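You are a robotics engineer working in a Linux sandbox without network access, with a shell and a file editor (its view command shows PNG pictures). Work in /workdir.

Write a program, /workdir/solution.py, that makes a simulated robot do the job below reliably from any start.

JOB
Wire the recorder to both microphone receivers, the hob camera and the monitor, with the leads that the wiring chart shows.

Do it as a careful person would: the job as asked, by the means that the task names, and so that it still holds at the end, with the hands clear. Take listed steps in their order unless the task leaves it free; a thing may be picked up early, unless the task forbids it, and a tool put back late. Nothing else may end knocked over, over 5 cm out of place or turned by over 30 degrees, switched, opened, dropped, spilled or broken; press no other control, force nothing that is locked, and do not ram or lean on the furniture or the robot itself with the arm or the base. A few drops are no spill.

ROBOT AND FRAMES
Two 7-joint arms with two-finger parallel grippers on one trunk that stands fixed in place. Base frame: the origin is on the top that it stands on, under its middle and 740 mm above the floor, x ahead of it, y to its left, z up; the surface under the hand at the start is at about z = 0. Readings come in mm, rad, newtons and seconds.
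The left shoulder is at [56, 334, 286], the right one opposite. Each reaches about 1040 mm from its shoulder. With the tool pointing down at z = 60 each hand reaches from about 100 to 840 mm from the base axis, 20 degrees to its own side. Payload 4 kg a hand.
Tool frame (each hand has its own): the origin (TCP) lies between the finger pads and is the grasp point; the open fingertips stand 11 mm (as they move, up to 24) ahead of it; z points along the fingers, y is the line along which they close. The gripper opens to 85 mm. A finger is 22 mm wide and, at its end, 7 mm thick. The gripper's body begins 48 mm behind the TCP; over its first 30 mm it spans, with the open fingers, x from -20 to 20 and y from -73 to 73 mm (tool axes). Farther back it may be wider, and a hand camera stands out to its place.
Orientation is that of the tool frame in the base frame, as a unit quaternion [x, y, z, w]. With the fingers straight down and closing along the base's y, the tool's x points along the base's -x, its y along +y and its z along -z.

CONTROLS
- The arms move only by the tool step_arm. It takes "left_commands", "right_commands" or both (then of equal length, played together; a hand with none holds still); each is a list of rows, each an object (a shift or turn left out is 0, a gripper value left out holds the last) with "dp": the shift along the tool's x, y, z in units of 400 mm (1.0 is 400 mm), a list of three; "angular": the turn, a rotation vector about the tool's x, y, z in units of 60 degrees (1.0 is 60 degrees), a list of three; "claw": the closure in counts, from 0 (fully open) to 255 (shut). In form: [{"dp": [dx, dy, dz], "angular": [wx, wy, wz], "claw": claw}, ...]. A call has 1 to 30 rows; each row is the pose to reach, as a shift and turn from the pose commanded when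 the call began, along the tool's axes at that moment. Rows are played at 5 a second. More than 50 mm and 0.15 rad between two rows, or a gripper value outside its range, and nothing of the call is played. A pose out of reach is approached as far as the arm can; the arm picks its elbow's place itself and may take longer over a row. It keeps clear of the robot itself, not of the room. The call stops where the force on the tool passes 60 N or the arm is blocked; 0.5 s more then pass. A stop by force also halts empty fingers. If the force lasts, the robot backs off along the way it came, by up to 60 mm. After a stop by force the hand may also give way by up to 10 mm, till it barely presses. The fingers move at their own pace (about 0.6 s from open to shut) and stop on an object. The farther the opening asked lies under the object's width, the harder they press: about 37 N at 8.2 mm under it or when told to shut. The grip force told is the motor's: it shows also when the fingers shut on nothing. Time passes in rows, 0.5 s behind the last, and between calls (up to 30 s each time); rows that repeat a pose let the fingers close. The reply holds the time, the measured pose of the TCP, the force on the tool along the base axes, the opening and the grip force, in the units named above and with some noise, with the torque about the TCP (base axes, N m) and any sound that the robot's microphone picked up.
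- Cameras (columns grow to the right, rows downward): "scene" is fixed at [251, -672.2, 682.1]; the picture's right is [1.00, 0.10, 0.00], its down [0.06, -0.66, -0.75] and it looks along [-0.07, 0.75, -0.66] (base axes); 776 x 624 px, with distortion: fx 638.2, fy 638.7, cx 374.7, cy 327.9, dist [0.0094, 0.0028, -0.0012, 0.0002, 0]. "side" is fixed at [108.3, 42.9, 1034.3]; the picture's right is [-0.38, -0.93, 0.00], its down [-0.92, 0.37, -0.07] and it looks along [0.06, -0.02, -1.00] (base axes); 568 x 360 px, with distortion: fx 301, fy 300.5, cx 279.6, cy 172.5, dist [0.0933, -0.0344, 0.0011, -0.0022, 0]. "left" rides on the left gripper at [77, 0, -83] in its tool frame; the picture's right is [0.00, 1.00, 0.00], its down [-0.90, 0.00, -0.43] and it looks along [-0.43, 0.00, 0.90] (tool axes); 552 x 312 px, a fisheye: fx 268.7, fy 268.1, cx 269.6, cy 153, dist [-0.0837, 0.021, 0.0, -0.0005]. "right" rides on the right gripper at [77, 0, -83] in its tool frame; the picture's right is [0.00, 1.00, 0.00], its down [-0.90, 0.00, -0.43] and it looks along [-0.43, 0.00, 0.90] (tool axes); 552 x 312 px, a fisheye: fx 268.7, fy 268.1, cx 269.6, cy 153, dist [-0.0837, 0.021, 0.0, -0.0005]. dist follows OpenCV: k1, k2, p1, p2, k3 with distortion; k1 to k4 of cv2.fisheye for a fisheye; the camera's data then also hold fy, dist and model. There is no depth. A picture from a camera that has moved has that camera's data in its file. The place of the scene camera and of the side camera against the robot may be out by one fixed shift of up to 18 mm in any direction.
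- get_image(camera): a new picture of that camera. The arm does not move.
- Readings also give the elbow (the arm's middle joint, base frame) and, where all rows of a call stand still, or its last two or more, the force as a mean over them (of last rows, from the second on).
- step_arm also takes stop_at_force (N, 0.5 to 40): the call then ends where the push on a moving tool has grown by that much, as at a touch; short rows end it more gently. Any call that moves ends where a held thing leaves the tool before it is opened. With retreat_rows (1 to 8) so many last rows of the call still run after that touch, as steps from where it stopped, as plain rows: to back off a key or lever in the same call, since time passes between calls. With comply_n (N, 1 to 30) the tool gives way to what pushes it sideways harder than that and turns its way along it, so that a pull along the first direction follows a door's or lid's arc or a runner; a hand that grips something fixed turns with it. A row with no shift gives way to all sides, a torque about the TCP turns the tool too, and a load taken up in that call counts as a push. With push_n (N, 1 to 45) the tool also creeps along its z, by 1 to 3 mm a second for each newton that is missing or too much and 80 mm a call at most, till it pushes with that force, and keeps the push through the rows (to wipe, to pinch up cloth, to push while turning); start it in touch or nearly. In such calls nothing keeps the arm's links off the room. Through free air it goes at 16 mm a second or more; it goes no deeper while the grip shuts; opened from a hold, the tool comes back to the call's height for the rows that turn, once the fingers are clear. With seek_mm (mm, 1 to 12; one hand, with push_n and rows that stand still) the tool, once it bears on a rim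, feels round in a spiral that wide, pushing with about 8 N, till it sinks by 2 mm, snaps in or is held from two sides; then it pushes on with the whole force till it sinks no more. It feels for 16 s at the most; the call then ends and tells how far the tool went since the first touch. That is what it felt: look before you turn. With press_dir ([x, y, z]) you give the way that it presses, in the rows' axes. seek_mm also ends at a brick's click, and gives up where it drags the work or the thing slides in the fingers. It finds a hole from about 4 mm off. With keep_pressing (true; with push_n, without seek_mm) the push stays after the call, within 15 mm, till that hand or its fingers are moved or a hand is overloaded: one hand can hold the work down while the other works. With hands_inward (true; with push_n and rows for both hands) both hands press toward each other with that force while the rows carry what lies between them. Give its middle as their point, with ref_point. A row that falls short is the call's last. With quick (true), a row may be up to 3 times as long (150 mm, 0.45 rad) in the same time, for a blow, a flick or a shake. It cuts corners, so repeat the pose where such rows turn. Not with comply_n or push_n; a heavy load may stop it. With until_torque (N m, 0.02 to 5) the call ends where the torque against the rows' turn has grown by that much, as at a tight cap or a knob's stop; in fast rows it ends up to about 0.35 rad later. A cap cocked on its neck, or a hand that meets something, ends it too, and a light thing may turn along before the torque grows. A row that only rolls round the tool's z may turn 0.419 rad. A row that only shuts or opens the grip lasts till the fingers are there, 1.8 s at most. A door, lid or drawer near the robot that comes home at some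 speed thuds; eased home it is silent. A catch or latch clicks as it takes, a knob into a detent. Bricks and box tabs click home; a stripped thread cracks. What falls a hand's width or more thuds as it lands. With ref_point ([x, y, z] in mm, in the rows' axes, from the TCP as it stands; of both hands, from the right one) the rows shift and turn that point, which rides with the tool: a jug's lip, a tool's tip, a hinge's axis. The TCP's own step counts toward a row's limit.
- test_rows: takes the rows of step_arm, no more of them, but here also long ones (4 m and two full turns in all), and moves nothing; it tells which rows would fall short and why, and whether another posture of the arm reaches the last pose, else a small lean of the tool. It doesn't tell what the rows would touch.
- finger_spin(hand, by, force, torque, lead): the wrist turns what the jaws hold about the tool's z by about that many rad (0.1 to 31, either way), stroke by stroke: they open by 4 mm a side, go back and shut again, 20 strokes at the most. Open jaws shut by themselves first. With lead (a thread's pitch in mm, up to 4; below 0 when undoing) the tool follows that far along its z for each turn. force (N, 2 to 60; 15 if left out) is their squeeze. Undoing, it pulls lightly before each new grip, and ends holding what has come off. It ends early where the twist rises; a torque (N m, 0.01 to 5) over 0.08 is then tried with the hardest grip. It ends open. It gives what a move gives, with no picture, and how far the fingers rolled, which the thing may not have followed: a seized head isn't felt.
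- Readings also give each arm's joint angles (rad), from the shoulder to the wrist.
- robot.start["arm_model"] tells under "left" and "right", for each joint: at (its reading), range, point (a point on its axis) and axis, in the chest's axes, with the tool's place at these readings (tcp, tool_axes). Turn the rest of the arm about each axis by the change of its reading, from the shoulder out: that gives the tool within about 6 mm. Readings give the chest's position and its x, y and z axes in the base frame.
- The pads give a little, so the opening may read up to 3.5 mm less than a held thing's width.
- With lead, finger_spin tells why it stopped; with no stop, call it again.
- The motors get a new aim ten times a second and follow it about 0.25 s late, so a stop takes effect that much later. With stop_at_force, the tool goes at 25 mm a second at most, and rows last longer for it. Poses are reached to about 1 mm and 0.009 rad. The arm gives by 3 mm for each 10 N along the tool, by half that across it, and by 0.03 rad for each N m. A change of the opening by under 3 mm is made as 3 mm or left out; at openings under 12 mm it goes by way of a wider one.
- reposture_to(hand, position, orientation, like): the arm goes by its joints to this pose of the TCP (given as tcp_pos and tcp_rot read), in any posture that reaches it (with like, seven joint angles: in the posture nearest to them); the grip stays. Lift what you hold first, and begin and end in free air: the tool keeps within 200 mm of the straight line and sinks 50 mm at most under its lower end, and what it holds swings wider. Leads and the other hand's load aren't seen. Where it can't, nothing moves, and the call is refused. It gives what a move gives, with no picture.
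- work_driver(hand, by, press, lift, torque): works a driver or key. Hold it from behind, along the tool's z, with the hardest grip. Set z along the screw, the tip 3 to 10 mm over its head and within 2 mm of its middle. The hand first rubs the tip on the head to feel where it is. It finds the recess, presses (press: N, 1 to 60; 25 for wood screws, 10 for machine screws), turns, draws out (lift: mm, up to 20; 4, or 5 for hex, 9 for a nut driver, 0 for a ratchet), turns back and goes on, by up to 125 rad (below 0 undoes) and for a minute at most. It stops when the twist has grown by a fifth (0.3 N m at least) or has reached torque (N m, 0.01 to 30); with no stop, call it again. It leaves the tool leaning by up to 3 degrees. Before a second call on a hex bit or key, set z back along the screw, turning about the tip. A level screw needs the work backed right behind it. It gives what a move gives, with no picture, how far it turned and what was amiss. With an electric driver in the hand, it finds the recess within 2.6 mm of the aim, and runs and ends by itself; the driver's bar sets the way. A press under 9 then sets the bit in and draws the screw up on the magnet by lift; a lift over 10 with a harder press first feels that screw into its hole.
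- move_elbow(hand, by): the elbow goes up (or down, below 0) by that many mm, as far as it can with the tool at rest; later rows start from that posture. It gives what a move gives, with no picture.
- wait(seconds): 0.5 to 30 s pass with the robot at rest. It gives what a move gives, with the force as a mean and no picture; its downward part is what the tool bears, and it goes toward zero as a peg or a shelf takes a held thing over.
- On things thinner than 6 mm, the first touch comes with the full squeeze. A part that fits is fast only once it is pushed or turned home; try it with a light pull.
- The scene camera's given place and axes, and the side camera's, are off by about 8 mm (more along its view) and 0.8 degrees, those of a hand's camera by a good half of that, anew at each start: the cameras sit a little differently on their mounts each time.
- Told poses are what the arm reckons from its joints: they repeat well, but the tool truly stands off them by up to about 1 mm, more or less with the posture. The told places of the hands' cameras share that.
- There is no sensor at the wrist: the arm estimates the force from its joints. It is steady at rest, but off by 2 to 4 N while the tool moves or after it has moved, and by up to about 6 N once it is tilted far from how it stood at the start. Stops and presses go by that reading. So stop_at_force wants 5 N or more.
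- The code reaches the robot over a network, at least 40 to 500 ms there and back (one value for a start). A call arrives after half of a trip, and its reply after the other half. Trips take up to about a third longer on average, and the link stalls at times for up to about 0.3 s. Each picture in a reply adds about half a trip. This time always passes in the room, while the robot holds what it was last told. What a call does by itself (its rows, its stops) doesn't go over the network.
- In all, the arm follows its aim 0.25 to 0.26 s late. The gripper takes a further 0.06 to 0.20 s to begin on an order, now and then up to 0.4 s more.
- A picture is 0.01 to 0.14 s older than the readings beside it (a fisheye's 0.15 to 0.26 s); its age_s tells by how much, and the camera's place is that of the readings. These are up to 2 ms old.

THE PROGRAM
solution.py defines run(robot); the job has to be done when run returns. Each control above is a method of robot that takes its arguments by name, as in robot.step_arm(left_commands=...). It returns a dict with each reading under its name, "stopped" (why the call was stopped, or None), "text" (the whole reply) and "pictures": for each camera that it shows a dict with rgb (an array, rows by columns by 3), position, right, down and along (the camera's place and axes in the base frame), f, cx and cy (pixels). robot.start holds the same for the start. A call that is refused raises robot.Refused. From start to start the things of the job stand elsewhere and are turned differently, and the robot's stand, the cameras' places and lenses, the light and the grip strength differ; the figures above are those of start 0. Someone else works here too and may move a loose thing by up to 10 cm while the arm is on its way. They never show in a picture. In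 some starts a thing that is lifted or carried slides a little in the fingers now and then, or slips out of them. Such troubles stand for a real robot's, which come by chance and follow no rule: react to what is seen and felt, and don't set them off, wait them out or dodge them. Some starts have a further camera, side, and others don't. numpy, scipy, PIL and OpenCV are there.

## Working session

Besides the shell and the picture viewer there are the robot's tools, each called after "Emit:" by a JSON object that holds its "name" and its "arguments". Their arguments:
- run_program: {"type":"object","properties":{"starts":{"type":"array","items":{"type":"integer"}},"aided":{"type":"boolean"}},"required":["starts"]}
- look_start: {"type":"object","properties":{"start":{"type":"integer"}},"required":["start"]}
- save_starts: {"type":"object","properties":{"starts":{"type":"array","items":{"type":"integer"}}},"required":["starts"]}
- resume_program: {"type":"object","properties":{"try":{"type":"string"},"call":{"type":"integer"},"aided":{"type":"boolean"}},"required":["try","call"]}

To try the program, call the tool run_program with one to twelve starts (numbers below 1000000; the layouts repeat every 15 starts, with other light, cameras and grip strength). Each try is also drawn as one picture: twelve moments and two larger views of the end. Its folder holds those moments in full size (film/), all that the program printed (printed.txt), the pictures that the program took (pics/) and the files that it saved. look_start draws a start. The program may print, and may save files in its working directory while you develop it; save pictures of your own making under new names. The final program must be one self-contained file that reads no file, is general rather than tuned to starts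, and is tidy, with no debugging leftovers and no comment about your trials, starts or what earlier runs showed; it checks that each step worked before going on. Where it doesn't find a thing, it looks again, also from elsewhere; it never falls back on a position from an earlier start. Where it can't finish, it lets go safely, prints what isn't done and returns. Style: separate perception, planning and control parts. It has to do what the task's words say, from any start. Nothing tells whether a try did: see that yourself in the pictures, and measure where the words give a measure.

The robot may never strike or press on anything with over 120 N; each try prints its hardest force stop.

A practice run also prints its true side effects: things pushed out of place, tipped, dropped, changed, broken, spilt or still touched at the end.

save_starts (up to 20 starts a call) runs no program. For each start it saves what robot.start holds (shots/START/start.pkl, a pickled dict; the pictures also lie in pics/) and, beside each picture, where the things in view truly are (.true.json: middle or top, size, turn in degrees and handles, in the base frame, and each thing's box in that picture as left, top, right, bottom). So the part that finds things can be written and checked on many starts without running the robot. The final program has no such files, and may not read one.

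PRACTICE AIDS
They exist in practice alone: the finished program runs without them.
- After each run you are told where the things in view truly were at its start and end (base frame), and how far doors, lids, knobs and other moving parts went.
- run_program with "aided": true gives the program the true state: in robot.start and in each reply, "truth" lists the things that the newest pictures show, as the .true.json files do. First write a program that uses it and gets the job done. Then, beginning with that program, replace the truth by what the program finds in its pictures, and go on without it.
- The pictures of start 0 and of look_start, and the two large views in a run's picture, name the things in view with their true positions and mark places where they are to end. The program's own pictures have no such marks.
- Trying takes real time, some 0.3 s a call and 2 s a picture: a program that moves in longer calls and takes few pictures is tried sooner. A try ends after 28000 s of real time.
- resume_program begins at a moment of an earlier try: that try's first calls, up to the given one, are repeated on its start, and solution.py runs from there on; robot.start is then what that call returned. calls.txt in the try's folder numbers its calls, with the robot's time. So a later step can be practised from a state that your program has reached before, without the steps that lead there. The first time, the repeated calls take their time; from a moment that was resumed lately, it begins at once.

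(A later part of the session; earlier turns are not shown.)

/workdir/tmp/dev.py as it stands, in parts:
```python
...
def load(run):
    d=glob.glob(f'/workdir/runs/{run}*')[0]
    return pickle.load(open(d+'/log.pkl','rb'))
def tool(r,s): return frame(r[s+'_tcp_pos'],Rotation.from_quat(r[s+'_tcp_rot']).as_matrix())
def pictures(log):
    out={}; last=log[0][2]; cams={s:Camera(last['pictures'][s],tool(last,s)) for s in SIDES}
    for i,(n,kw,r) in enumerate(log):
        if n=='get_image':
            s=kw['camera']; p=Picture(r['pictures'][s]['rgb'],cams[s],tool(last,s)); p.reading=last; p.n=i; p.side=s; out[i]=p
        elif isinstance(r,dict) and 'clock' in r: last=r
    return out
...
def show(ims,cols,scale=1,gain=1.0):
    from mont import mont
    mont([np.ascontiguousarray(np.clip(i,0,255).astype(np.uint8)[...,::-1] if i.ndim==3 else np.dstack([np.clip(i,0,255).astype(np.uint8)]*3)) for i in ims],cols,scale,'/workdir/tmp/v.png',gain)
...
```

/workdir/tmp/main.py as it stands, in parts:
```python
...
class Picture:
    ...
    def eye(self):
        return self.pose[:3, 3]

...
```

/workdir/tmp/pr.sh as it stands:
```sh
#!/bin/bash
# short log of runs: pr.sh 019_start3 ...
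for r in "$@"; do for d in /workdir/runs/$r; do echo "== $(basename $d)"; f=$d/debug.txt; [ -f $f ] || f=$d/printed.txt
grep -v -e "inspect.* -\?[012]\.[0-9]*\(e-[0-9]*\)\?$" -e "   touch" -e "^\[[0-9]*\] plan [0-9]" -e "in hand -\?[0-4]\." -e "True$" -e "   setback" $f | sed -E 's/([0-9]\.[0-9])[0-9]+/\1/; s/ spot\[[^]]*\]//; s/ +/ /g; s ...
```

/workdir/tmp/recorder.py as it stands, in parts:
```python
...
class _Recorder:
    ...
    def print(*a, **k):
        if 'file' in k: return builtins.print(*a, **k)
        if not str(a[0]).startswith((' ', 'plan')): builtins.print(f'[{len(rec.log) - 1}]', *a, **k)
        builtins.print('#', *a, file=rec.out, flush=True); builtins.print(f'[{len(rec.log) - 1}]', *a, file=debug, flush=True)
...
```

Emit:
{"name": "run_program", "arguments": {"starts": [7,8,10,11,12,13,14]}}

```text
start 7: the program ran to its end; ended at 1076 s after 584 calls; force stops 0; side effects: none; picture: runs/022_start7/film.png
truly, at the start (base frame, mm): blue lead middle [267.0, 290.0, 3.0]; blue jack plug middle [257.0, 131.0, 8.0], turned 163.0 degrees; blue jack plug middle [210.0, 145.0, 8.0], turned 163.0 degrees; red lead middle [95.0, 147.0, 3.0]; red jack plug middle [177.0, 13.0, 8.0], turned -157.0 degrees; red jack plug middle [133.0, -6.0, 8.0], turned -157.0 degrees; yellow lead middle [284.0, -134.0, 3.0]; yellow video plug middle [301.0, 15.0, 6.0], turned 15.0 degrees; yellow video plug middle [255.0, 3.0, 6.0], turned 15.0 degrees; green lead middle [165.0, -275.0, 3.0]; green video plug middle [175.0, -128.0, 6.0], turned 6.0 degrees; green video plug middle [127.0, -133.0, 6.0], turned 6.0 degrees; wiring chart middle [605.0, 46.0, 178.0], turned -83.0 degrees
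truly, at the end (base frame, mm): blue lead middle [211.0, 193.0, 22.0]; blue jack plug middle [313.0, 39.0, 42.0], turned -90.0 degrees; blue jack plug middle [313.0, 345.0, 42.0], turned -90.0 degrees; red lead middle [162.0, 158.0, 19.0]; red jack plug middle [313.0, 225.0, 42.0], turned -90.0 degrees; red jack plug middle [313.0, 87.0, 42.0], turned -90.0 degrees; yellow lead middle [215.0, -89.0, 13.0]; yellow video plug middle [300.0, 19.0, 6.0], turned 0.0 degrees; yellow video plug middle [302.0, -9.0, 42.0], turned -89.0 degrees; green lead middle [162.0, -123.0, 18.0]; green video plug middle [302.0, -185.0, 42.0], turned -90.0 degrees; green video plug middle [302.0, -57.0, 43.0], turned -90.0 degrees; press handle middle [380.0, 710.0, 12.0], turned -90.0 degrees; press spindle middle [380.0, 870.0, 56.0], turned -90.0 degrees
[97] The blue lead: the fingers hold 20.7 mm instead of 15.0 mm.
[584] Not done: no plug is home in CAMERA, CAM.

start 8: the program ran to its end; ended at 777 s after 382 calls; force stops 0; side effects: none; picture: runs/022_start8/film.png
truly, at the start (base frame, mm): blue lead middle [154.0, 580.0, 7.0]; blue jack plug middle [237.0, 446.0, 7.0], turned 33.0 degrees; blue jack plug middle [194.0, 435.0, 8.0], turned 12.0 degrees; red lead middle [120.0, 591.0, 4.0]; red jack plug middle [143.0, 438.0, 7.0], turned -178.0 degrees; red jack plug middle [94.0, 433.0, 7.0], turned -178.0 degrees; yellow lead middle [276.0, 44.0, 3.0]; yellow video plug middle [256.0, 193.0, 6.0], turned 27.0 degrees; yellow video plug middle [213.0, 171.0, 6.0], turned 27.0 degrees; green lead middle [112.0, 178.0, 3.0]; green video plug middle [211.0, 287.0, 6.0], turned -33.0 degrees; green video plug middle [171.0, 313.0, 6.0], turned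 -33.0 degrees; wiring chart middle [604.0, 220.0, 178.0], turned -96.0 degrees
truly, at the end (base frame, mm): blue lead middle [227.0, 497.0, 27.0]; blue jack plug middle [313.0, 339.0, 42.0], turned 89.0 degrees; blue jack plug middle [313.0, 645.0, 42.0], turned 90.0 degrees; red lead middle [162.0, 460.0, 20.0]; red jack plug middle [313.0, 525.0, 42.0], turned -90.0 degrees; red jack plug middle [313.0, 387.0, 42.0], turned -90.0 degrees; yellow lead middle [206.0, 139.0, 22.0]; yellow video plug middle [302.0, 291.0, 42.0], turned -89.0 degrees; yellow video plug middle [302.0, -10.0, 42.0], turned -90.0 degrees; green lead middle [161.0, 175.0, 20.0]; green video plug middle [302.0, 115.0, 42.0], turned -89.0 degrees; green video plug middle [303.0, 243.0, 42.0], turned -90.0 degrees
[167] The red lead: the close look showed things otherwise.
[382] All four leads are plugged in at both ends.

start 10: the program ran to its end; ended at 824 s after 361 calls; force stops 0; side effects: none; picture: runs/022_start10/film.png
truly, at the start (base frame, mm): blue lead middle [327.0, 207.0, 36.0]; blue jack plug middle [275.0, 73.0, 8.0], turned 152.0 degrees; blue jack plug middle [231.0, 96.0, 7.0], turned 152.0 degrees; red lead middle [212.0, 319.0, 3.0]; red jack plug middle [158.0, 172.0, 8.0], turned 151.0 degrees; red jack plug middle [116.0, 195.0, 8.0], turned 151.0 degrees; yellow lead middle [214.0, -206.0, 3.0]; yellow video plug middle [281.0, -84.0, 6.0], turned -12.0 degrees; yellow video plug middle [241.0, -54.0, 6.0], turned -14.0 degrees; green lead middle [161.0, -238.0, 5.0]; green video plug middle [129.0, -93.0, 6.0], turned 20.0 degrees; green video plug middle [90.0, -111.0, 6.0], turned 16.0 degrees; wiring chart middle [604.0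, 39.0, 178.0], turned -85.0 degrees
truly, at the end (base frame, mm): blue lead middle [181.0, 196.0, 25.0]; blue jack plug middle [313.0, 345.0, 42.0], turned -90.0 degrees; blue jack plug middle [313.0, 39.0, 42.0], turned -90.0 degrees; red lead middle [162.0, 164.0, 18.0]; red jack plug middle [313.0, 225.0, 42.0], turned -90.0 degrees; red jack plug middle [313.0, 87.0, 42.0], turned -90.0 degrees; yellow lead middle [180.0, -160.0, 21.0]; yellow video plug middle [302.0, -310.0, 42.0], turned -90.0 degrees; yellow video plug middle [302.0, -9.0, 42.0], turned -90.0 degrees; green lead middle [161.0, -123.0, 21.0]; green video plug middle [302.0, -185.0, 42.0], turned -91.0 degrees; green video plug middle [302.0, -57.0, 43.0], turned -90.0 degrees; press handle middle [380.0, 710.0, 12.0], turned -90.0 degrees; press spindle middle [380.0, 870.0, 56.0], turned -90.0 degrees
[361] All four leads are plugged in at both ends.

start 11: the program ran to its end; ended at 999 s after 414 calls; force stops 0; side effects: none; picture: runs/022_start11/film.png
truly, at the start (base frame, mm): blue lead middle [210.0, 534.0, 3.0]; blue jack plug middle [297.0, 404.0, 8.0], turned -158.0 degrees; blue jack plug middle [254.0, 381.0, 8.0], turned -154.0 degrees; red lead middle [176.0, 641.0, 4.0]; red jack plug middle [154.0, 483.0, 8.0], turned 166.0 degrees; red jack plug middle [108.0, 500.0, 8.0], turned 167.0 degrees; yellow lead middle [187.0, 156.0, 3.0]; yellow video plug middle [197.0, 292.0, 6.0], turned -12.0 degrees; yellow video plug middle [150.0, 302.0, 6.0], turned -12.0 degrees; green lead middle [95.0, -4.0, 3.0]; green video plug middle [154.0, 131.0, 6.0], turned -14.0 degrees; green video plug middle [108.0, 143.0, 6.0], turned -14.0 degrees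; wiring chart middle [602.0, 415.0, 178.0], turned -93.0 degrees
truly, at the end (base frame, mm): blue lead middle [182.0, 492.0, 19.0]; blue jack plug middle [313.0, 645.0, 42.0], turned -90.0 degrees; blue jack plug middle [313.0, 339.0, 42.0], turned -90.0 degrees; red lead middle [171.0, 456.0, 21.0]; red jack plug middle [313.0, 387.0, 42.0], turned -90.0 degrees; red jack plug middle [313.0, 525.0, 42.0], turned -90.0 degrees; yellow lead middle [269.0, 109.0, 21.0]; yellow video plug middle [302.0, 291.0, 42.0], turned -89.0 degrees; yellow video plug middle [302.0, -10.0, 43.0], turned -90.0 degrees; green lead middle [161.0, 176.0, 20.0]; green video plug middle [302.0, 115.0, 42.0], turned -90.0 degrees; green video plug middle [302.0, 243.0, 42.0], turned -90.0 degrees
[295] No look with the left hand: reposture_to was refused: it found no way there; nothing moved.
[414] All four leads are plugged in at both ends.

start 12: the program ran to its end; ended at 2238 s after 1151 calls; force stops 0; side effects: none; picture: runs/022_start12/film.png
truly, at the start (base frame, mm): blue lead middle [280.0, 240.0, 3.0]; blue jack plug middle [258.0, 81.0, 8.0], turned 152.0 degrees; blue jack plug middle [215.0, 103.0, 8.0], turned 152.0 degrees; red lead middle [141.0, 96.0, 3.0]; red jack plug middle [256.0, -12.0, 8.0], turned -142.0 degrees; red jack plug middle [218.0, -42.0, 8.0], turned -142.0 degrees; yellow lead middle [292.0, -256.0, 3.0]; yellow video plug middle [298.0, -106.0, 6.0], turned 20.0 degrees; yellow video plug middle [253.0, -122.0, 6.0], turned 20.0 degrees; green lead middle [148.0, -242.0, 3.0]; green video plug middle [142.0, -95.0, 6.0], turned 12.0 degrees; green video plug middle [95.0, -105.0, 6.0], turned 12.0 degrees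; wiring chart middle [604.0, 53.0, 178.0], turned -95.0 degrees
truly, at the end (base frame, mm): blue lead middle [186.0, 196.0, 19.0]; blue jack plug middle [313.0, 345.0, 42.0], turned -90.0 degrees; blue jack plug middle [313.0, 39.0, 42.0], turned -91.0 degrees; red lead middle [173.0, 158.0, 20.0]; red jack plug middle [313.0, 87.0, 42.0], turned -90.0 degrees; red jack plug middle [313.0, 225.0, 42.0], turned -90.0 degrees; yellow lead middle [261.0, 107.0, 10.0]; yellow video plug middle [163.0, -69.0, 11.0], turned -91.0 degrees; yellow video plug middle [459.0, 203.0, 8.0], turned -47.0 degrees; green lead middle [160.0, -119.0, 23.0]; green video plug middle [302.0, -185.0, 42.0], turned -90.0 degrees; green video plug middle [302.0, -57.0, 42.0], turned -90.0 degrees; press handle middle [380.0, 710.0, 12.0], turned -90.0 degrees; press spindle middle [380.0, 870.0, 56.0], turned -90.0 degrees
[200] The yellow lead: the fingers hold 38.4 mm instead of 21.0 mm.
[207] The yellow lead: the close look showed things otherwise.
[285] The yellow lead: the close look showed things otherwise.
[292] The yellow lead: the close look showed things otherwise.
[299] The yellow lead: the close look showed things otherwise.
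[305] The yellow lead: the close look showed things otherwise.
[312] The yellow lead: the close look showed things otherwise.
[318] The yellow lead: the close look showed things otherwise.
[329] The green lead: the close look showed things otherwise.
[342] The green lead: the close look showed things otherwise.
[356] The green lead: the close look showed things otherwise.
[370] The green lead: the close look showed things otherwise.
[382] The green lead: reposture_to was refused: it found no way there; nothing moved.
[554] The yellow lead: the close look showed things otherwise.
[608] The yellow lead: the fingers hold 12.5 mm instead of 21.0 mm.
[707] The yellow lead: the close look showed things otherwise.
[752] The yellow lead: the close look showed things otherwise.
[798] The yellow lead: the close look showed things otherwise.
[847] The yellow lead: the close look showed things otherwise.
[893] The yellow lead: the close look showed things otherwise.
[938] The yellow lead: the close look showed things otherwise.
[1079] The yellow lead: the close look showed things otherwise.
[1136] The yellow lead: the close look showed things otherwise.
[1151] Not done: no plug is home in CAMERA, CAM.

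start 13: the program ran to its end; ended at 1174 s after 589 calls; force stops 0; side effects: none; picture: runs/022_start13/film.png
truly, at the start (base frame, mm): blue lead middle [202.0, 238.0, 5.0]; blue jack plug middle [256.0, 99.0, 7.0], turned -176.0 degrees; blue jack plug middle [206.0, 73.0, 7.0], turned -171.0 degrees; red lead middle [155.0, 249.0, 4.0]; red jack plug middle [110.0, 98.0, 7.0], turned 160.0 degrees; red jack plug middle [68.0, 118.0, 7.0], turned 154.0 degrees; yellow lead middle [262.0, -185.0, 3.0]; yellow video plug middle [261.0, -35.0, 6.0], turned 16.0 degrees; yellow video plug middle [215.0, -49.0, 6.0], turned 16.0 degrees; green lead middle [184.0, -171.0, 3.0]; green video plug middle [165.0, -24.0, 6.0], turned 17.0 degrees; green video plug middle [119.0, -38.0, 6.0], turned 17.0 degrees; wiring chart middle [575.0, -31.0, 178.0], turned -90.0 degrees
truly, at the end (base frame, mm): blue lead middle [211.0, 193.0, 31.0]; blue jack plug middle [313.0, 39.0, 42.0], turned -90.0 degrees; blue jack plug middle [313.0, 345.0, 42.0], turned -90.0 degrees; red lead middle [162.0, 161.0, 20.0]; red jack plug middle [313.0, 225.0, 42.0], turned -90.0 degrees; red jack plug middle [313.0, 87.0, 42.0], turned -90.0 degrees; yellow lead middle [185.0, -159.0, 18.0]; yellow video plug middle [303.0, -310.0, 42.0], turned -90.0 degrees; yellow video plug middle [302.0, -9.0, 43.0], turned -90.0 degrees; green lead middle [223.0, -86.0, 34.0]; green video plug middle [302.0, -184.0, 42.0], turned -91.0 degrees; green video plug middle [293.0, -56.0, 6.0], turned -118.0 degrees; press handle middle [380.0, 710.0, 12.0], turned -90.0 degrees; press spindle middle [380.0, 870.0, 56.0], turned -90.0 degrees
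[229] The green lead: the close look showed things otherwise.
[239] The green lead: the close look showed things otherwise.
[249] The green lead: the close look showed things otherwise.
[271] The green lead: the fingers hold 2.6 mm instead of 21.0 mm.
[282] The green lead: the close look showed things otherwise.
[358] The yellow lead: the close look showed things otherwise.
[408] The yellow lead: the plug did not go home.
[427] The yellow lead: the plug has shifted in the fingers.
[433] The yellow lead: the close look showed things otherwise.
[455] The yellow lead: the plug has shifted in the fingers.
[476] The yellow lead: the plug has shifted in the fingers.
[496] The yellow lead: the plug has shifted in the fingers.
[513] The yellow lead: the left hand did not arrive (stopped in row 5 (left hand): the held thing left the tool; the commanded pose is now the measured one).
[519] The yellow lead: the close look showed things otherwise.
[589] Not done: no plug is home in MON.

start 14: the program ran to its end; ended at 2698 s after 1562 calls; force stops 0; side effects: none; picture: runs/022_start14/film.png
truly, at the start (base frame, mm): blue lead middle [285.0, 117.0, 4.0]; blue jack plug middle [290.0, -43.0, 8.0], turned 160.0 degrees; blue jack plug middle [245.0, -26.0, 8.0], turned 160.0 degrees; red lead middle [255.0, 255.0, 3.0]; red jack plug middle [275.0, 99.0, 8.0], turned 179.0 degrees; red jack plug middle [227.0, 100.0, 8.0], turned 179.0 degrees; yellow lead middle [243.0, -272.0, 3.0]; yellow video plug middle [291.0, -132.0, 6.0], turned -9.0 degrees; yellow video plug middle [244.0, -124.0, 6.0], turned -9.0 degrees; green lead middle [73.0, -162.0, 3.0]; green video plug middle [150.0, -36.0, 6.0], turned -22.0 degrees; green video plug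 middle [105.0, -18.0, 6.0], turned -22.0 degrees; wiring chart middle [618.0, 26.0, 178.0], turned -88.0 degrees
truly, at the end (base frame, mm): blue lead middle [206.0, 187.0, 24.0]; blue jack plug middle [313.0, 345.0, 42.0], turned -90.0 degrees; blue jack plug middle [309.0, 39.0, 42.0], turned -91.0 degrees; red lead middle [204.0, 310.0, 9.0]; red jack plug middle [313.0, 225.0, 42.0], turned -90.0 degrees; red jack plug middle [191.0, 152.0, 8.0], turned 176.0 degrees; yellow lead middle [181.0, -165.0, 20.0]; yellow video plug middle [302.0, -310.0, 42.0], turned -91.0 degrees; yellow video plug middle [302.0, -9.0, 42.0], turned -89.0 degrees; green lead middle [161.0, -121.0, 21.0]; green video plug middle [302.0, -185.0, 42.0], turned -90.0 degrees; green video plug middle [302.0, -57.0, 43.0], turned -90.0 degrees
[90] The blue lead: the close look showed things otherwise.
[97] The blue lead: the close look showed things otherwise.
[115] The blue lead: the right hand did not arrive (stopped in row 2 (right hand): the force on the tool changed by as much as was asked; the commanded pose now lies on the row's line, as far along as the tool got).
[132] The blue lead: the right hand did not arrive (stopped in row 3 (right hand): the force on the tool changed by as much as was asked; the commanded pose now lies on the row's line, as far along as the tool got).
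[258] The red lead: the close look showed things otherwise.
[299] The red lead: the close look showed things otherwise.
[343] The red lead: the close look showed things otherwise.
[388] The red lead: the close look showed things otherwise.
[468] The red lead: the close look showed things otherwise.
[509] The red lead: the close look showed things otherwise.
[552] The red lead: the close look showed things otherwise.
[595] The red lead: the close look showed things otherwise.
[702] The green lead: the plug did not go home.
[831] The red lead: the close look showed things otherwise.
[874] The red lead: the close look showed things otherwise.
[918] The red lead: the close look showed things otherwise.
[962] The red lead: the close look showed things otherwise.
[1002] The red lead: the close look showed things otherwise.
[1052] The red lead: the fingers met something 13 mm too early.
[1096] The red lead: the close look showed things otherwise.
[1139] The red lead: the close look showed things otherwise.
[1181] The red lead: the close look showed things otherwise.
[1221] The red lead: the close look showed things otherwise.
[1275] The red lead: the close look showed things otherwise.
[1316] The red lead: the close look showed things otherwise.
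[1357] The red lead: the close look showed things otherwise.
[1446] The red lead: the fingers hold 29.2 mm instead of 15.0 mm.
[1562] Not done: no plug is home in MIC 1.
```

```bash
cd /workdir; tmp/pr.sh 022_start7 022_start8 022_start10 022_start11 022_start13 | cut -c1-140
```

```text
== 022_start7
[66] -> 0.4 r blue body plug[259 140] h-107 hand-107 tilt10 open28 -> MIC 2 h0
[89] -> 5.0 r blue body plug[201 -7] h-64 hand-34 tilt5 open45 -> HOST h0
[97] The blue lead: the fingers hold 20.7 mm instead of 15.0 mm.
[103] -> 3.9 r blue body plug[207 -11] h-46 hand-16 tilt0 open45 -> HOST h0
[128] -> 6.2 r red pin plug[133 0] h-67 hand-67 tilt5 open14 -> [191 -27] h-67
[146] -> 0.9 r red body plug[181 -0] h-67 hand-67 tilt10 open28 -> CHEF h0
[171] -> 6.5 r red cable plug[113 -8] h-70 hand-69 tilt0 open20 -> [132 170] h-69
[189] -> 0.5 r red body plug[182 48] h-66 hand-66 tilt10 open28 -> MIC 1 h0
[212] -> 2.5 r yellow body plug[255 1] h105 hand-75 tilt0 open34 -> CAM h-180
[231] inspect CAM None
[235] inspect CAM None
[273] plan NONE
[315] plan NONE
[334] -> 0.5 l green body plug[ 175 -128] h96 hand96 tilt10 open34 -> MONITOR h0
[359] -> 0.8 l green body plug[ 126 -131] h93 hand93 tilt5 open34 -> MON h0
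[431] plan NONE
[473] plan NONE
[526] plan NONE
[567] plan NONE
[584] Not done: no plug is home in CAMERA, CAM.
== 022_start8
[82] -> 2.2 l blue body plug[191 443] h-78 hand-78 tilt20 open28 -> HOST h0
[107] -> 3.4 l blue body plug[223 540] h-86 hand-86 tilt0 open28 -> MIC 2 h0
[140] -> 2.9 l red body plug[152 424] h-102 hand-102 tilt30 open28 -> CHEF h0
[167] -> NONE
[167] The red lead: the close look showed things otherwise.
[177] -> 7.9 l red body plug[ 94 440] h-88 hand92 tilt-30 open28 -> [117 590] h92
[197] -> 2.9 l red body plug[ 64 534] h-123 hand-123 tilt10 open28 -> MIC 1 h0
[228] -> 1.1 l yellow body plug[213 173] h118 hand118 tilt20 open34 -> CAMERA h0
[258] -> 2.1 r yellow body plug[253 111] h87 hand72 tilt10 open41 -> CAM h0
[290] -> 1.1 r green body plug[211 289] h57 hand57 tilt20 open34 -> MONITOR h0
[320] -> 7.1 l green body plug[169 313] h57 hand57 tilt-40 open34 -> [200 276] h57
[343] -> 1.0 r green body plug[199 276] h57 hand57 tilt15 open34 -> MON h0
[382] All four leads are plugged in at both ends.
== 022_start10
[67] -> 0.4 r blue body plug[236 103] h-118 hand-118 tilt10 open28 -> MIC 2 h0
[90] -> 4.2 r blue body plug[288 58] h-44 hand-44 tilt15 open28 -> HOST h0
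[116] -> 0.9 r red body plug[161 179] h-115 hand-115 tilt5 open28 -> CHEF h0
[139] -> 6.4 r red body plug[ 91 223] h-118 hand62 tilt20 open28 -> [159 202] h62
[163] -> 6.6 l red pin plug[144 199] h-86 hand-86 tilt-30 open19 -> [182 122] h-86
[189] -> 0.7 r red body plug[179 157] h-78 hand-78 tilt5 open28 -> MIC 1 h0
[212] -> 0.8 r yellow body plug[241 -53] h76 hand76 tilt0 open34 -> CAM h0
[228] inspect CAM None
[244] -> 7.2 l yellow cable plug[308 -33] h89 hand33 tilt0 open29 -> [ 129 -160] h33
[261] -> 0.9 l yellow body plug[ 267 -102] h36 hand36 tilt5 open34 -> CAMERA h0
[303] -> 0.9 l green body plug[ 84 -68] h110 hand110 tilt10 open34 -> MONITOR h0
[328] -> 0.9 l green body plug[ 43 -84] h115 hand115 tilt10 open34 -> MON h0
[361] All four leads are plugged in at both ends.
== 022_start11
[85] -> 3.8 l blue body plug[293 411] h-68 hand-68 tilt15 open28 -> HOST h0
[113] -> 5.6 r blue body plug[235 430] h-55 hand-55 tilt-20 open28 -> [219 368] h-55
[139] -> 5.2 r blue body plug[219 370] h-59 hand-59 tilt-10 open28 -> [218 351] h-79
[166] -> 1.4 r blue body plug[218 350] h-73 hand-73 tilt0 open28 -> MIC 2 h0
[193] -> 4.0 l red body plug[ 89 466] h-60 hand-60 tilt30 open28 -> CHEF h0
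[220] -> 7.4 l red body plug[ 92 437] h-98 hand-98 tilt40 open28 -> [119 589] h-98
[242] -> 5.0 l red body plug[ 54 531] h-157 hand-127 tilt10 open45 -> MIC 1 h0
[252] in hand 6.7
[276] -> 1.0 r yellow body plug[196 293] h77 hand77 tilt10 open34 -> CAM h0
[295] No look with the left hand: reposture_to was refused: it found no way there; nothing moved.
[303] -> 6.8 r yellow cable plug[147 308] h65 hand79 tilt22 open20 -> [130 194] h79
[330] -> 1.2 r yellow body plug[119 253] h91 hand91 tilt15 open34 -> CAMERA h0
[354] -> 0.6 r green body plug[160 120] h72 hand72 tilt10 open34 -> MONITOR h0
[376] -> 2.1 r green body plug[107 145] h72 hand57 tilt0 open41 -> MON h0
[414] All four leads are plugged in at both ends.
== 022_start13
[66] -> 0.3 r blue body plug[254 108] h-86 hand-86 tilt10 open28 -> MIC 2 h-0
[89] -> 1.6 r blue body plug[198 26] h-54 hand-54 tilt0 open28 -> HOST h-0
[114] -> 1.1 r red body plug[113 105] h-113 hand-113 tilt10 open28 -> CHEF h-0
[139] -> 1.3 r red body plug[ 80 138] h-109 hand-109 tilt0 open28 -> MIC 1 h-0
[166] -> 0.4 l yellow body plug[215 -47] h106 hand106 tilt10 open34 -> CAM h-0
[188] -> 5.8 l yellow cable plug[285 -20] h60 hand41 tilt0 open20 -> [216 -77] h41
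[204] -> 1.0 l yellow body plug[267 -53] h38 hand38 tilt5 open34 -> CAMERA h-0
[229] -> NONE
[229] The green lead: the close look showed things otherwise.
[239] -> NONE
[239] The green lead: the close look showed things otherwise.
[249] -> NONE
[249] The green lead: the close look showed things otherwise.
[262] -> 1.7 l green body plug[164 -25] h106 hand-74 tilt-20 open34 -> MON h180
[271] The green lead: the fingers hold 2.6 mm instead of 21.0 mm.
[282] -> 4.8 l green body plug[130 -58] h97 hand97 tilt15 open34 -> MON h-0
[282] The green lead: the close look showed things otherwise.
[292] -> 5.5 l green body plug[129 -58] h97 hand97 tilt15 open29 -> MON h-0
[316] -> 0.9 l green body plug[163 22] h108 hand108 tilt10 open34 -> MONITOR h-0
[339] inspect CAM None
[349] inspect CAM None
[358] -> NONE
[358] The yellow lead: the close look showed things otherwise.
[364] -> 6.6 l yellow cable plug[289 -32] h71 hand51 tilt-10 open20 -> [ 156 -128] h51
[383] -> 0.5 l yellow body plug[225 -77] h59 hand59 tilt10 open34 -> CAM h-0
[394] seek [-0.7 0.5 0 ] 1.2 False
[395] push [ 0.4 0.3 -0.1] False
[398] seek [-2.9 1.1 0.2] 1.8 False
[399] push [-0.9 1.2 0.3] False
[402] seek [-2.2 0.3 0.8] 1.4 False
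[403] push [ 0.7 -0.2 -0.1] False
[408] The yellow lead: the plug did not go home.
[414] -> 1.5 l yellow body plug[254 -32] h31 hand16 tilt15 open41 -> CAM h-0
[423] in hand None
[427] The yellow lead: the plug has shifted in the fingers.
[433] -> NONE
[433] The yellow lead: the close look showed things otherwise.
[441] -> 3.8 l yellow body plug[240 -10] h16 hand31 tilt30 open36 -> CAM h-0
[451] in hand None
[455] The yellow lead: the plug has shifted in the fingers.
[463] -> 1.2 l yellow body plug[197 -9] h33 hand33 tilt20 open34 -> CAM h-0
[472] in hand None
[476] The yellow lead: the plug has shifted in the fingers.
[483] -> 6.3 l yellow body plug[253 -9] h12 hand-3 tilt10 open36 -> CAM h-0
[492] in hand None
[496] The yellow lead: the plug has shifted in the fingers.
[502] -> 2.0 l yellow body plug[216 -8] h14 hand14 tilt10 open34 -> CAM h-0
[513] The yellow lead: the left hand did not arrive (stopped in row 5 (left hand): the held thing left the tool; the commanded pose is now t
[519] -> NONE
[519] The yellow lead: the close look showed things otherwise.
[527] inspect MON None
[537] inspect MON None
[547] -> 5.8 l yellow body plug[195 -12] h25 hand-155 tilt-10 open34 -> CAM h180
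[570] plan NONE
[573] plan NONE
[589] Not done: no plug is home in MON.
```

```bash
cd /workdir/tmp; cat > ov.py <<'E'
# ov.py run [from to]: overview pictures of a run
from dev import *
P=pictures(load(sys.argv[1])); a,b=(int(sys.argv[2]),int(sys.argv[3])) if len(sys.argv)>2 else (0,9999)
ns=[n for n,p in P.items() if a<=n<=b and p.eye[2]>350 and abs(p.tool[2,2])>.95][:12]; print(ns)
ims=[]
for n in ns:
    im=np.ascontiguousarray(np.clip(P[n].rgb[:190,50:490]*1.4,0,255).astype(np.uint8)); cv2.putText(im,str(n),(3,185),0,0.5,(255,0,255),1); ims.append(im)
show(ims,3,1.0,1.0)
E
python ov.py 022_start13
```

```text
[56, 59, 62, 85, 109, 133, 158, 185, 201, 224, 234, 244]
```

View /workdir/tmp/v.png

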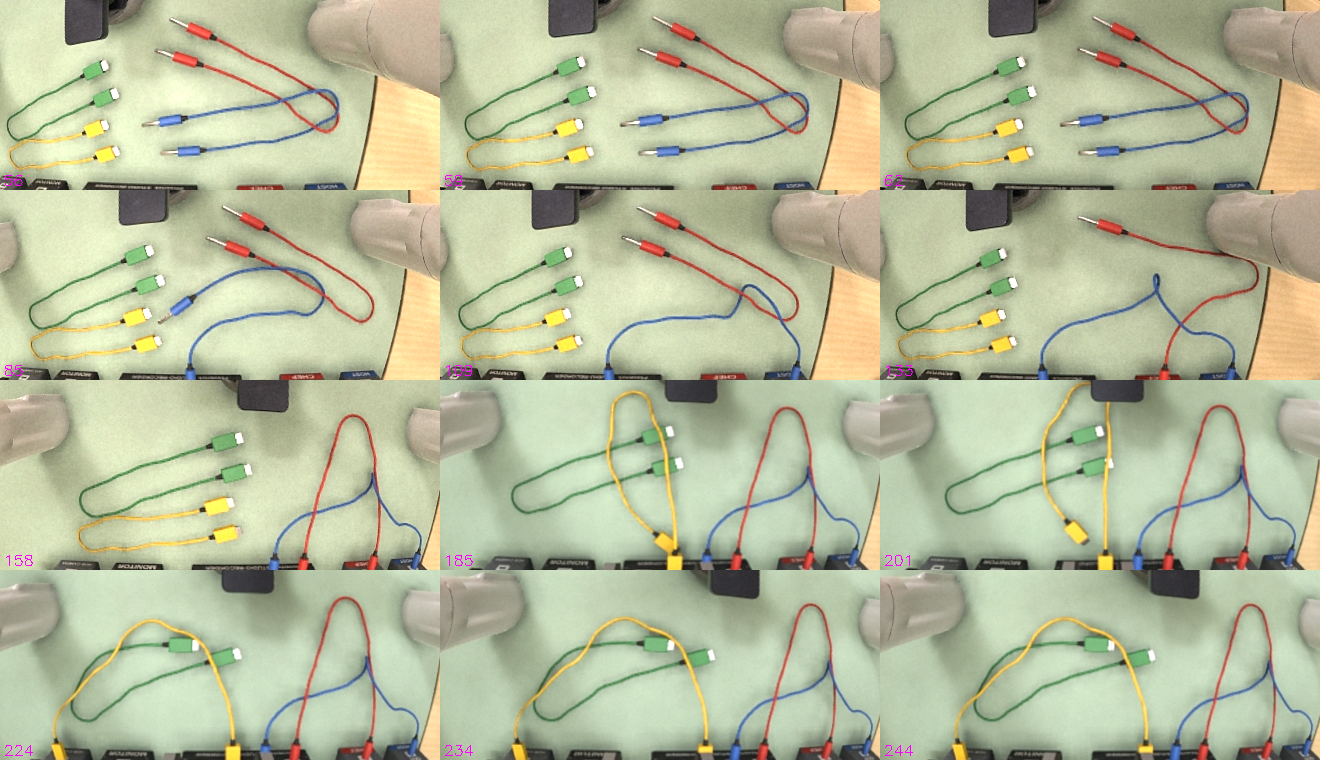

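```bash
cd /workdir/tmp; cat > sg.py <<'E'
# sg.py run n n n ... : small full pictures, 3 a row
from dev import *
P=pictures(load(sys.argv[1])); ns=[min(P,key=lambda k:abs(k-int(a))) for a in sys.argv[2:]]
ims=[]
for n in ns:
    im=np.ascontiguousarray(np.clip(P[n].rgb[:250,60:480]*1.4,0,255).astype(np.uint8)); cv2.putText(im,str(n),(3,245),0,0.5,(255,0,255),1); ims.append(im)
show(ims,3,1.0,1.0)
E
python sg.py 022_start13 229 262 282 292 301 316 339 383 392 423 451 502; grep -e pop -e "^26[3-9]" -e "^27[01]" ../runs/022_start13/trace.txt | cut -c1-150
```

```text
263 step_a l 521.3 cpu0.9  [168.5, -37.0, 120.7] [-0.2, -1.6, 2.1] 32.7  
264 test_r l       {'every row is in reach': ''} every row is in reach
265 step_a l 523.4   [166.7, -32.0, 42.1] [-1.2, -1.9, 2.8] 32.7  
266 step_a l 525.4  {'stop_at_force': 6} [168.7, -32.5, 30.0] [2.6, -1.3, 3.7] 33.3 {'stopped in row 6 (left hand)': 'the force on the tool changed by
267 step_a l 526.5   [167.3, -32.8, 31.1] [3.8, -0.8, 3.7] 33.7  
268 step_a l 528.0   [167.4, -34.5, 35.7] [3.3, -1.1, 13.6] 2.6 {'heard': 'pop'} 
269 step_a l 530.0   [167.1, -34.8, 35.9] [-2.2, -1.4, 2.1] 32.7  
270 step_a l 531.5   [165.6, -33.4, 119.9] [-0.3, -1.4, 2.1] 32.7  
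271 step_a l 532.6   [166.7, -35.0, 124.8] [-1.5, -1.4, 1.5] 32.7  
398 step_a l 799.7  {'push_n': 30, 'seek_mm': 5} [292.3, -7.7, 63.1] [-4.5, 0.5, 1.3] 20.8 {'the left tool went since the first touch': '[3.9, 0.9, 0.
```

View /workdir/tmp/v.png

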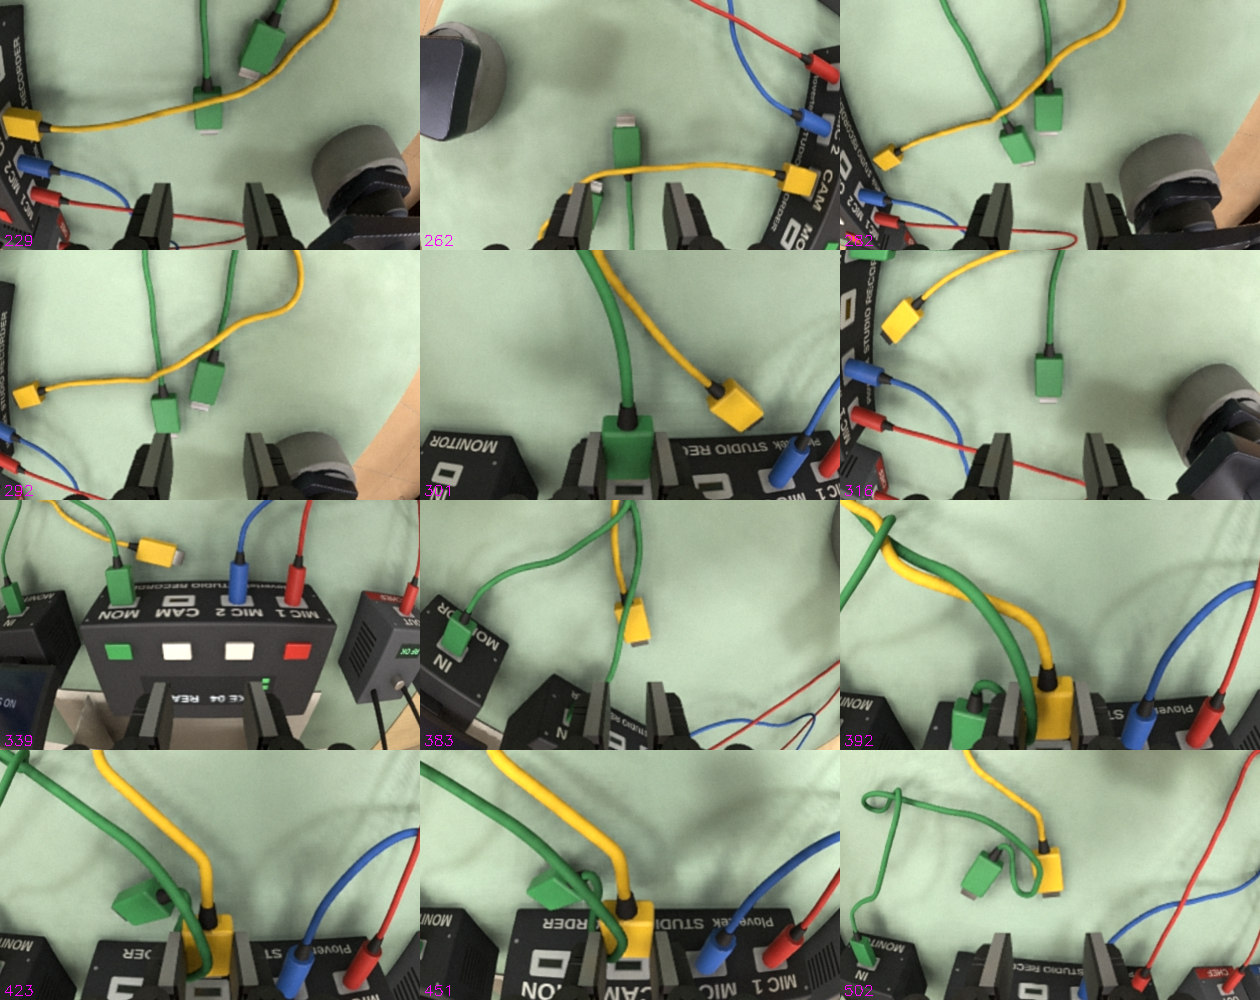

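```bash
cd /workdir; tmp/pr.sh 022_start12 | grep -v "close look" | cut -c1-140 | head -36;  tmp/pr.sh 022_start14 | grep -v "close look" | cut -c1-140 | head -32; grep -e "'pop" runs/022_start1[24]/trace.txt | cut -c1-190; cd tmp; python sg.py 022_start12 60 158 185 193 207 214 232 250 285 329 356 400
```

```text
== 022_start12
[67] -> 0.4 r blue body plug[219 111] h-118 hand-118 tilt10 open28 -> MIC 2 h0
[90] -> 3.3 r blue body plug[287 72] h-44 hand-44 tilt15 open28 -> HOST h0
[117] -> 0.9 r red body plug[213 -36] h-52 hand-52 tilt10 open28 -> CHEF h0
[140] -> 2.2 r red body plug[245 2] h-54 hand-39 tilt20 open35 -> MIC 1 h0
[169] -> 0.8 l yellow body plug[ 253 -121] h110 hand110 tilt5 open34 -> CAMERA h0
[192] -> 7.9 l yellow body plug[ 281 -192] h83 hand38 tilt15 open63 -> [ 218 -181] h83
[200] The yellow lead: the fingers hold 38.4 mm instead of 21.0 mm.
[207] -> NONE
[251] plan NONE
[285] -> NONE
[292] -> NONE
[299] -> NONE
[305] -> NONE
[312] -> NONE
[318] -> NONE
[329] -> 4.7 l green body plug[142 -94] h102 hand102 tilt10 open34 -> MONITOR h0
[342] -> NONE
[356] -> 5.8 l green body plug[144 -94] h101 hand116 tilt20 open41 -> MON h0
[370] -> 6.0 l green body plug[143 -94] h101 hand116 tilt0 open41 -> MON h0
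[382] The green lead: reposture_to was refused: it found no way there; nothing moved.
[406] -> 1.6 l green body plug[142 -94] h95 hand80 tilt10 open41 -> MONITOR h0
[417] seek [-4.1 -0.6 -1.6] 2.9 False
[432] -> 2.9 l green body plug[ 96 -104] h102 hand117 tilt20 open41 -> MON h0
[452] inspect CAMERA None
[469] inspect CAMERA None
[507] plan NONE
[554] -> NONE
[600] -> 4.6 r yellow body plug[150 -85] h179 hand-151 tilt15 open52 -> CAM h0
[608] The yellow lead: the fingers hold 12.5 mm instead of 21.0 mm.
[648] plan NONE
[707] -> NONE
[752] -> NONE
[798] -> NONE
[847] -> NONE
[893] -> NONE
== 022_start14
[68] -> 0.5 r blue body plug[247 -18] h-110 hand-110 tilt5 open28 -> MIC 2 h-0
[90] -> NONE
[97] -> NONE
[104] -> 8.5 r blue cable plug[293 -34] h-103 hand6 tilt0 open29 -> [89 87] h6
[115] The blue lead: the right hand did not arrive (stopped in row 2 (right hand): the force on the tool changed by as much as was asked; th
[121] -> 9.2 r blue cable plug[293 -33] h-104 hand-16 tilt-10 open29 -> [ 40 107] h-16
[132] The blue lead: the right hand did not arrive (stopped in row 3 (right hand): the force on the tool changed by as much as was asked; th
[138] -> 12.0 r blue cable plug[292 -32] h-97 hand-8 tilt0 open20 -> [ 70 153] h-8
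[154] -> 6.9 r blue cable plug[284 -22] h-50 hand-7 tilt0 open29 -> [194 -32] h-7
[170] -> 1.8 r blue body plug[273 -62] h-27 hand-27 tilt0 open28 -> HOST h-0
[206] -> 6.8 r red cable plug[254 102] h-94 hand-94 tilt-10 open20 -> [207 248] h-94
[258] -> NONE
[299] -> NONE
[343] -> NONE
[388] -> NONE
[427] plan NONE
[468] -> NONE
[509] -> NONE
[552] -> NONE
[595] -> NONE
[604] -> 1.6 r yellow body plug[ 244 -124] h81 hand81 tilt0 open34 -> CAM h-0
[627] -> 6.3 r yellow cable plug[ 312 -125] h8 hand6 tilt-10 open20 -> [ 214 -111] h6
[651] -> 0.9 l yellow body plug[ 273 -107] h5 hand5 tilt5 open34 -> CAMERA h-0
[677] -> 1.3 l green body plug[150 -36] h68 hand68 tilt5 open34 -> MONITOR h-0
[688] seek [-3.5 0.5 2 ] 2.4 False
[689] push [-1.6 0.2 2.6] False
[692] seek [-5 0.5 1.1] 1.8 False
[693] push [-4.2 0.2 2 ] False
[696] seek [-3.9 0.3 1.2] 2.2 False
[697] push [-1 -0.1 1.9] False
[702] The green lead: the plug did not go home.
runs/022_start12/trace.txt:210 repost l 397.4   [402.1, 334.1, 383.4] [0.2, -0.9, 1.0] 38.4 {'heard': 'pop'} 
```

View /workdir/tmp/v.png

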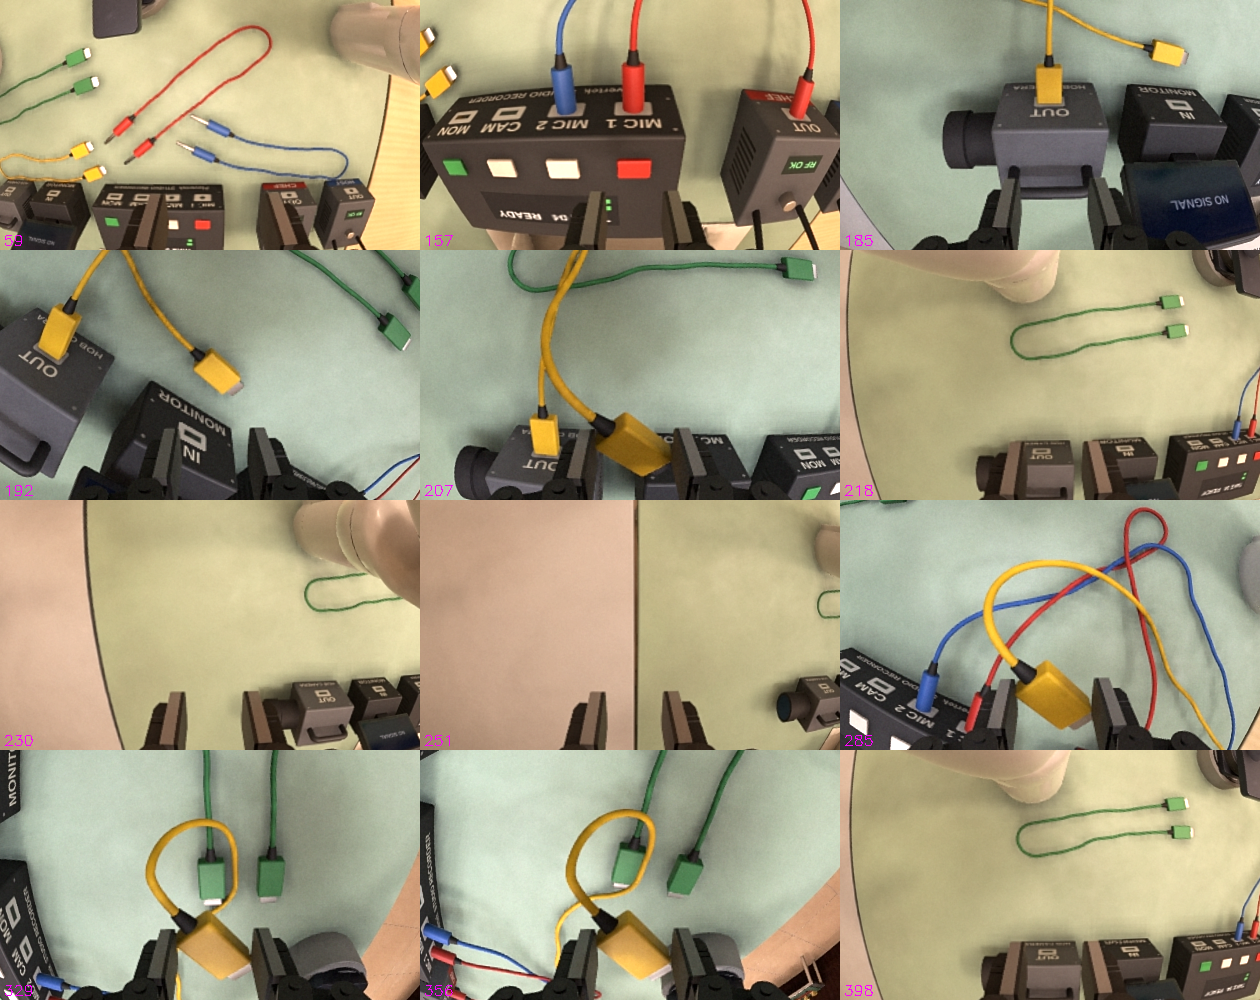

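```bash
cd /workdir/tmp; python sg.py 022_start14 62 86 104 117 138 154 170 192 200 206 218 258; awk '$1+0>=104 && $1+0<=115' ../runs/022_start14/trace.txt | cut -c1-130; grep -e "14[01][0-9]\] *->" -e "10[45][0-9]\] *->" -e "14[2-9][0-9]\] *->" ../runs/022_start14/debug.txt
```

```text
104 get_im r        
105 step_a r 169.9 cpu0.9  [250.2, 52.0, 120.2] [1.1, -1.5, 0.6] 29.2  
106 test_r r       {'every row is in reach': ''} every row is in reach
107 step_a r 171.7   [253.1, 42.5, 40.4] [2.8, -0.7, 0.1] 29.2  
108 step_a r 173.6  {'stop_at_force': 6} [254.6, 44.0, 24.2] [1.4, -1.2, 1.8] 24.4 {'stopped in row 6 (right hand)': 'the force on
109 step_a r 174.6   [253.4, 42.6, 25.1] [2.8, -1.7, 0.1] 28.5  
110 step_a r 175.9   [253.5, 42.3, 24.9] [2.8, -2.6, 0.0] 3.3  
111 step_a r 177.7  {'stop_at_force': 15} [252.9, 41.1, 34.4] [3.6, -1.7, -9.4] 3.3 {'stopped in row 2 (right hand)': 'the force o
112 step_a r 178.7  {'stop_at_force': 15} [252.9, 41.1, 34.4] [3.7, -1.7, -9.4] 3.3  
113 step_a r 179.8  {'stop_at_force': 7} [252.7, 42.2, 26.7] [4.4, -3.0, 0.0] 3.3  
114 step_a r 181.0   [251.9, 42.2, 26.7] [1.7, -1.5, 0.6] 15.9  
115 step_a r 182.6   [251.7, 41.9, 125.0] [1.1, -0.8, -2.1] 15.9  
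[1046]   -> 6.7 r red body plug[206. 186.] h63 spot[205. 185.] hand-117 tilt-20 open28 -> MIC 1 h180
[1438]   -> 7.2 r red body plug[205. 185.] h57 spot[203. 182.] hand-108 tilt0 open35 -> MIC 1 h180
[1491]   -> 1.1 r red body plug[224. 177.] h-96 spot[224. 181.] hand-96 tilt10 open28 -> CHEF h-0
```

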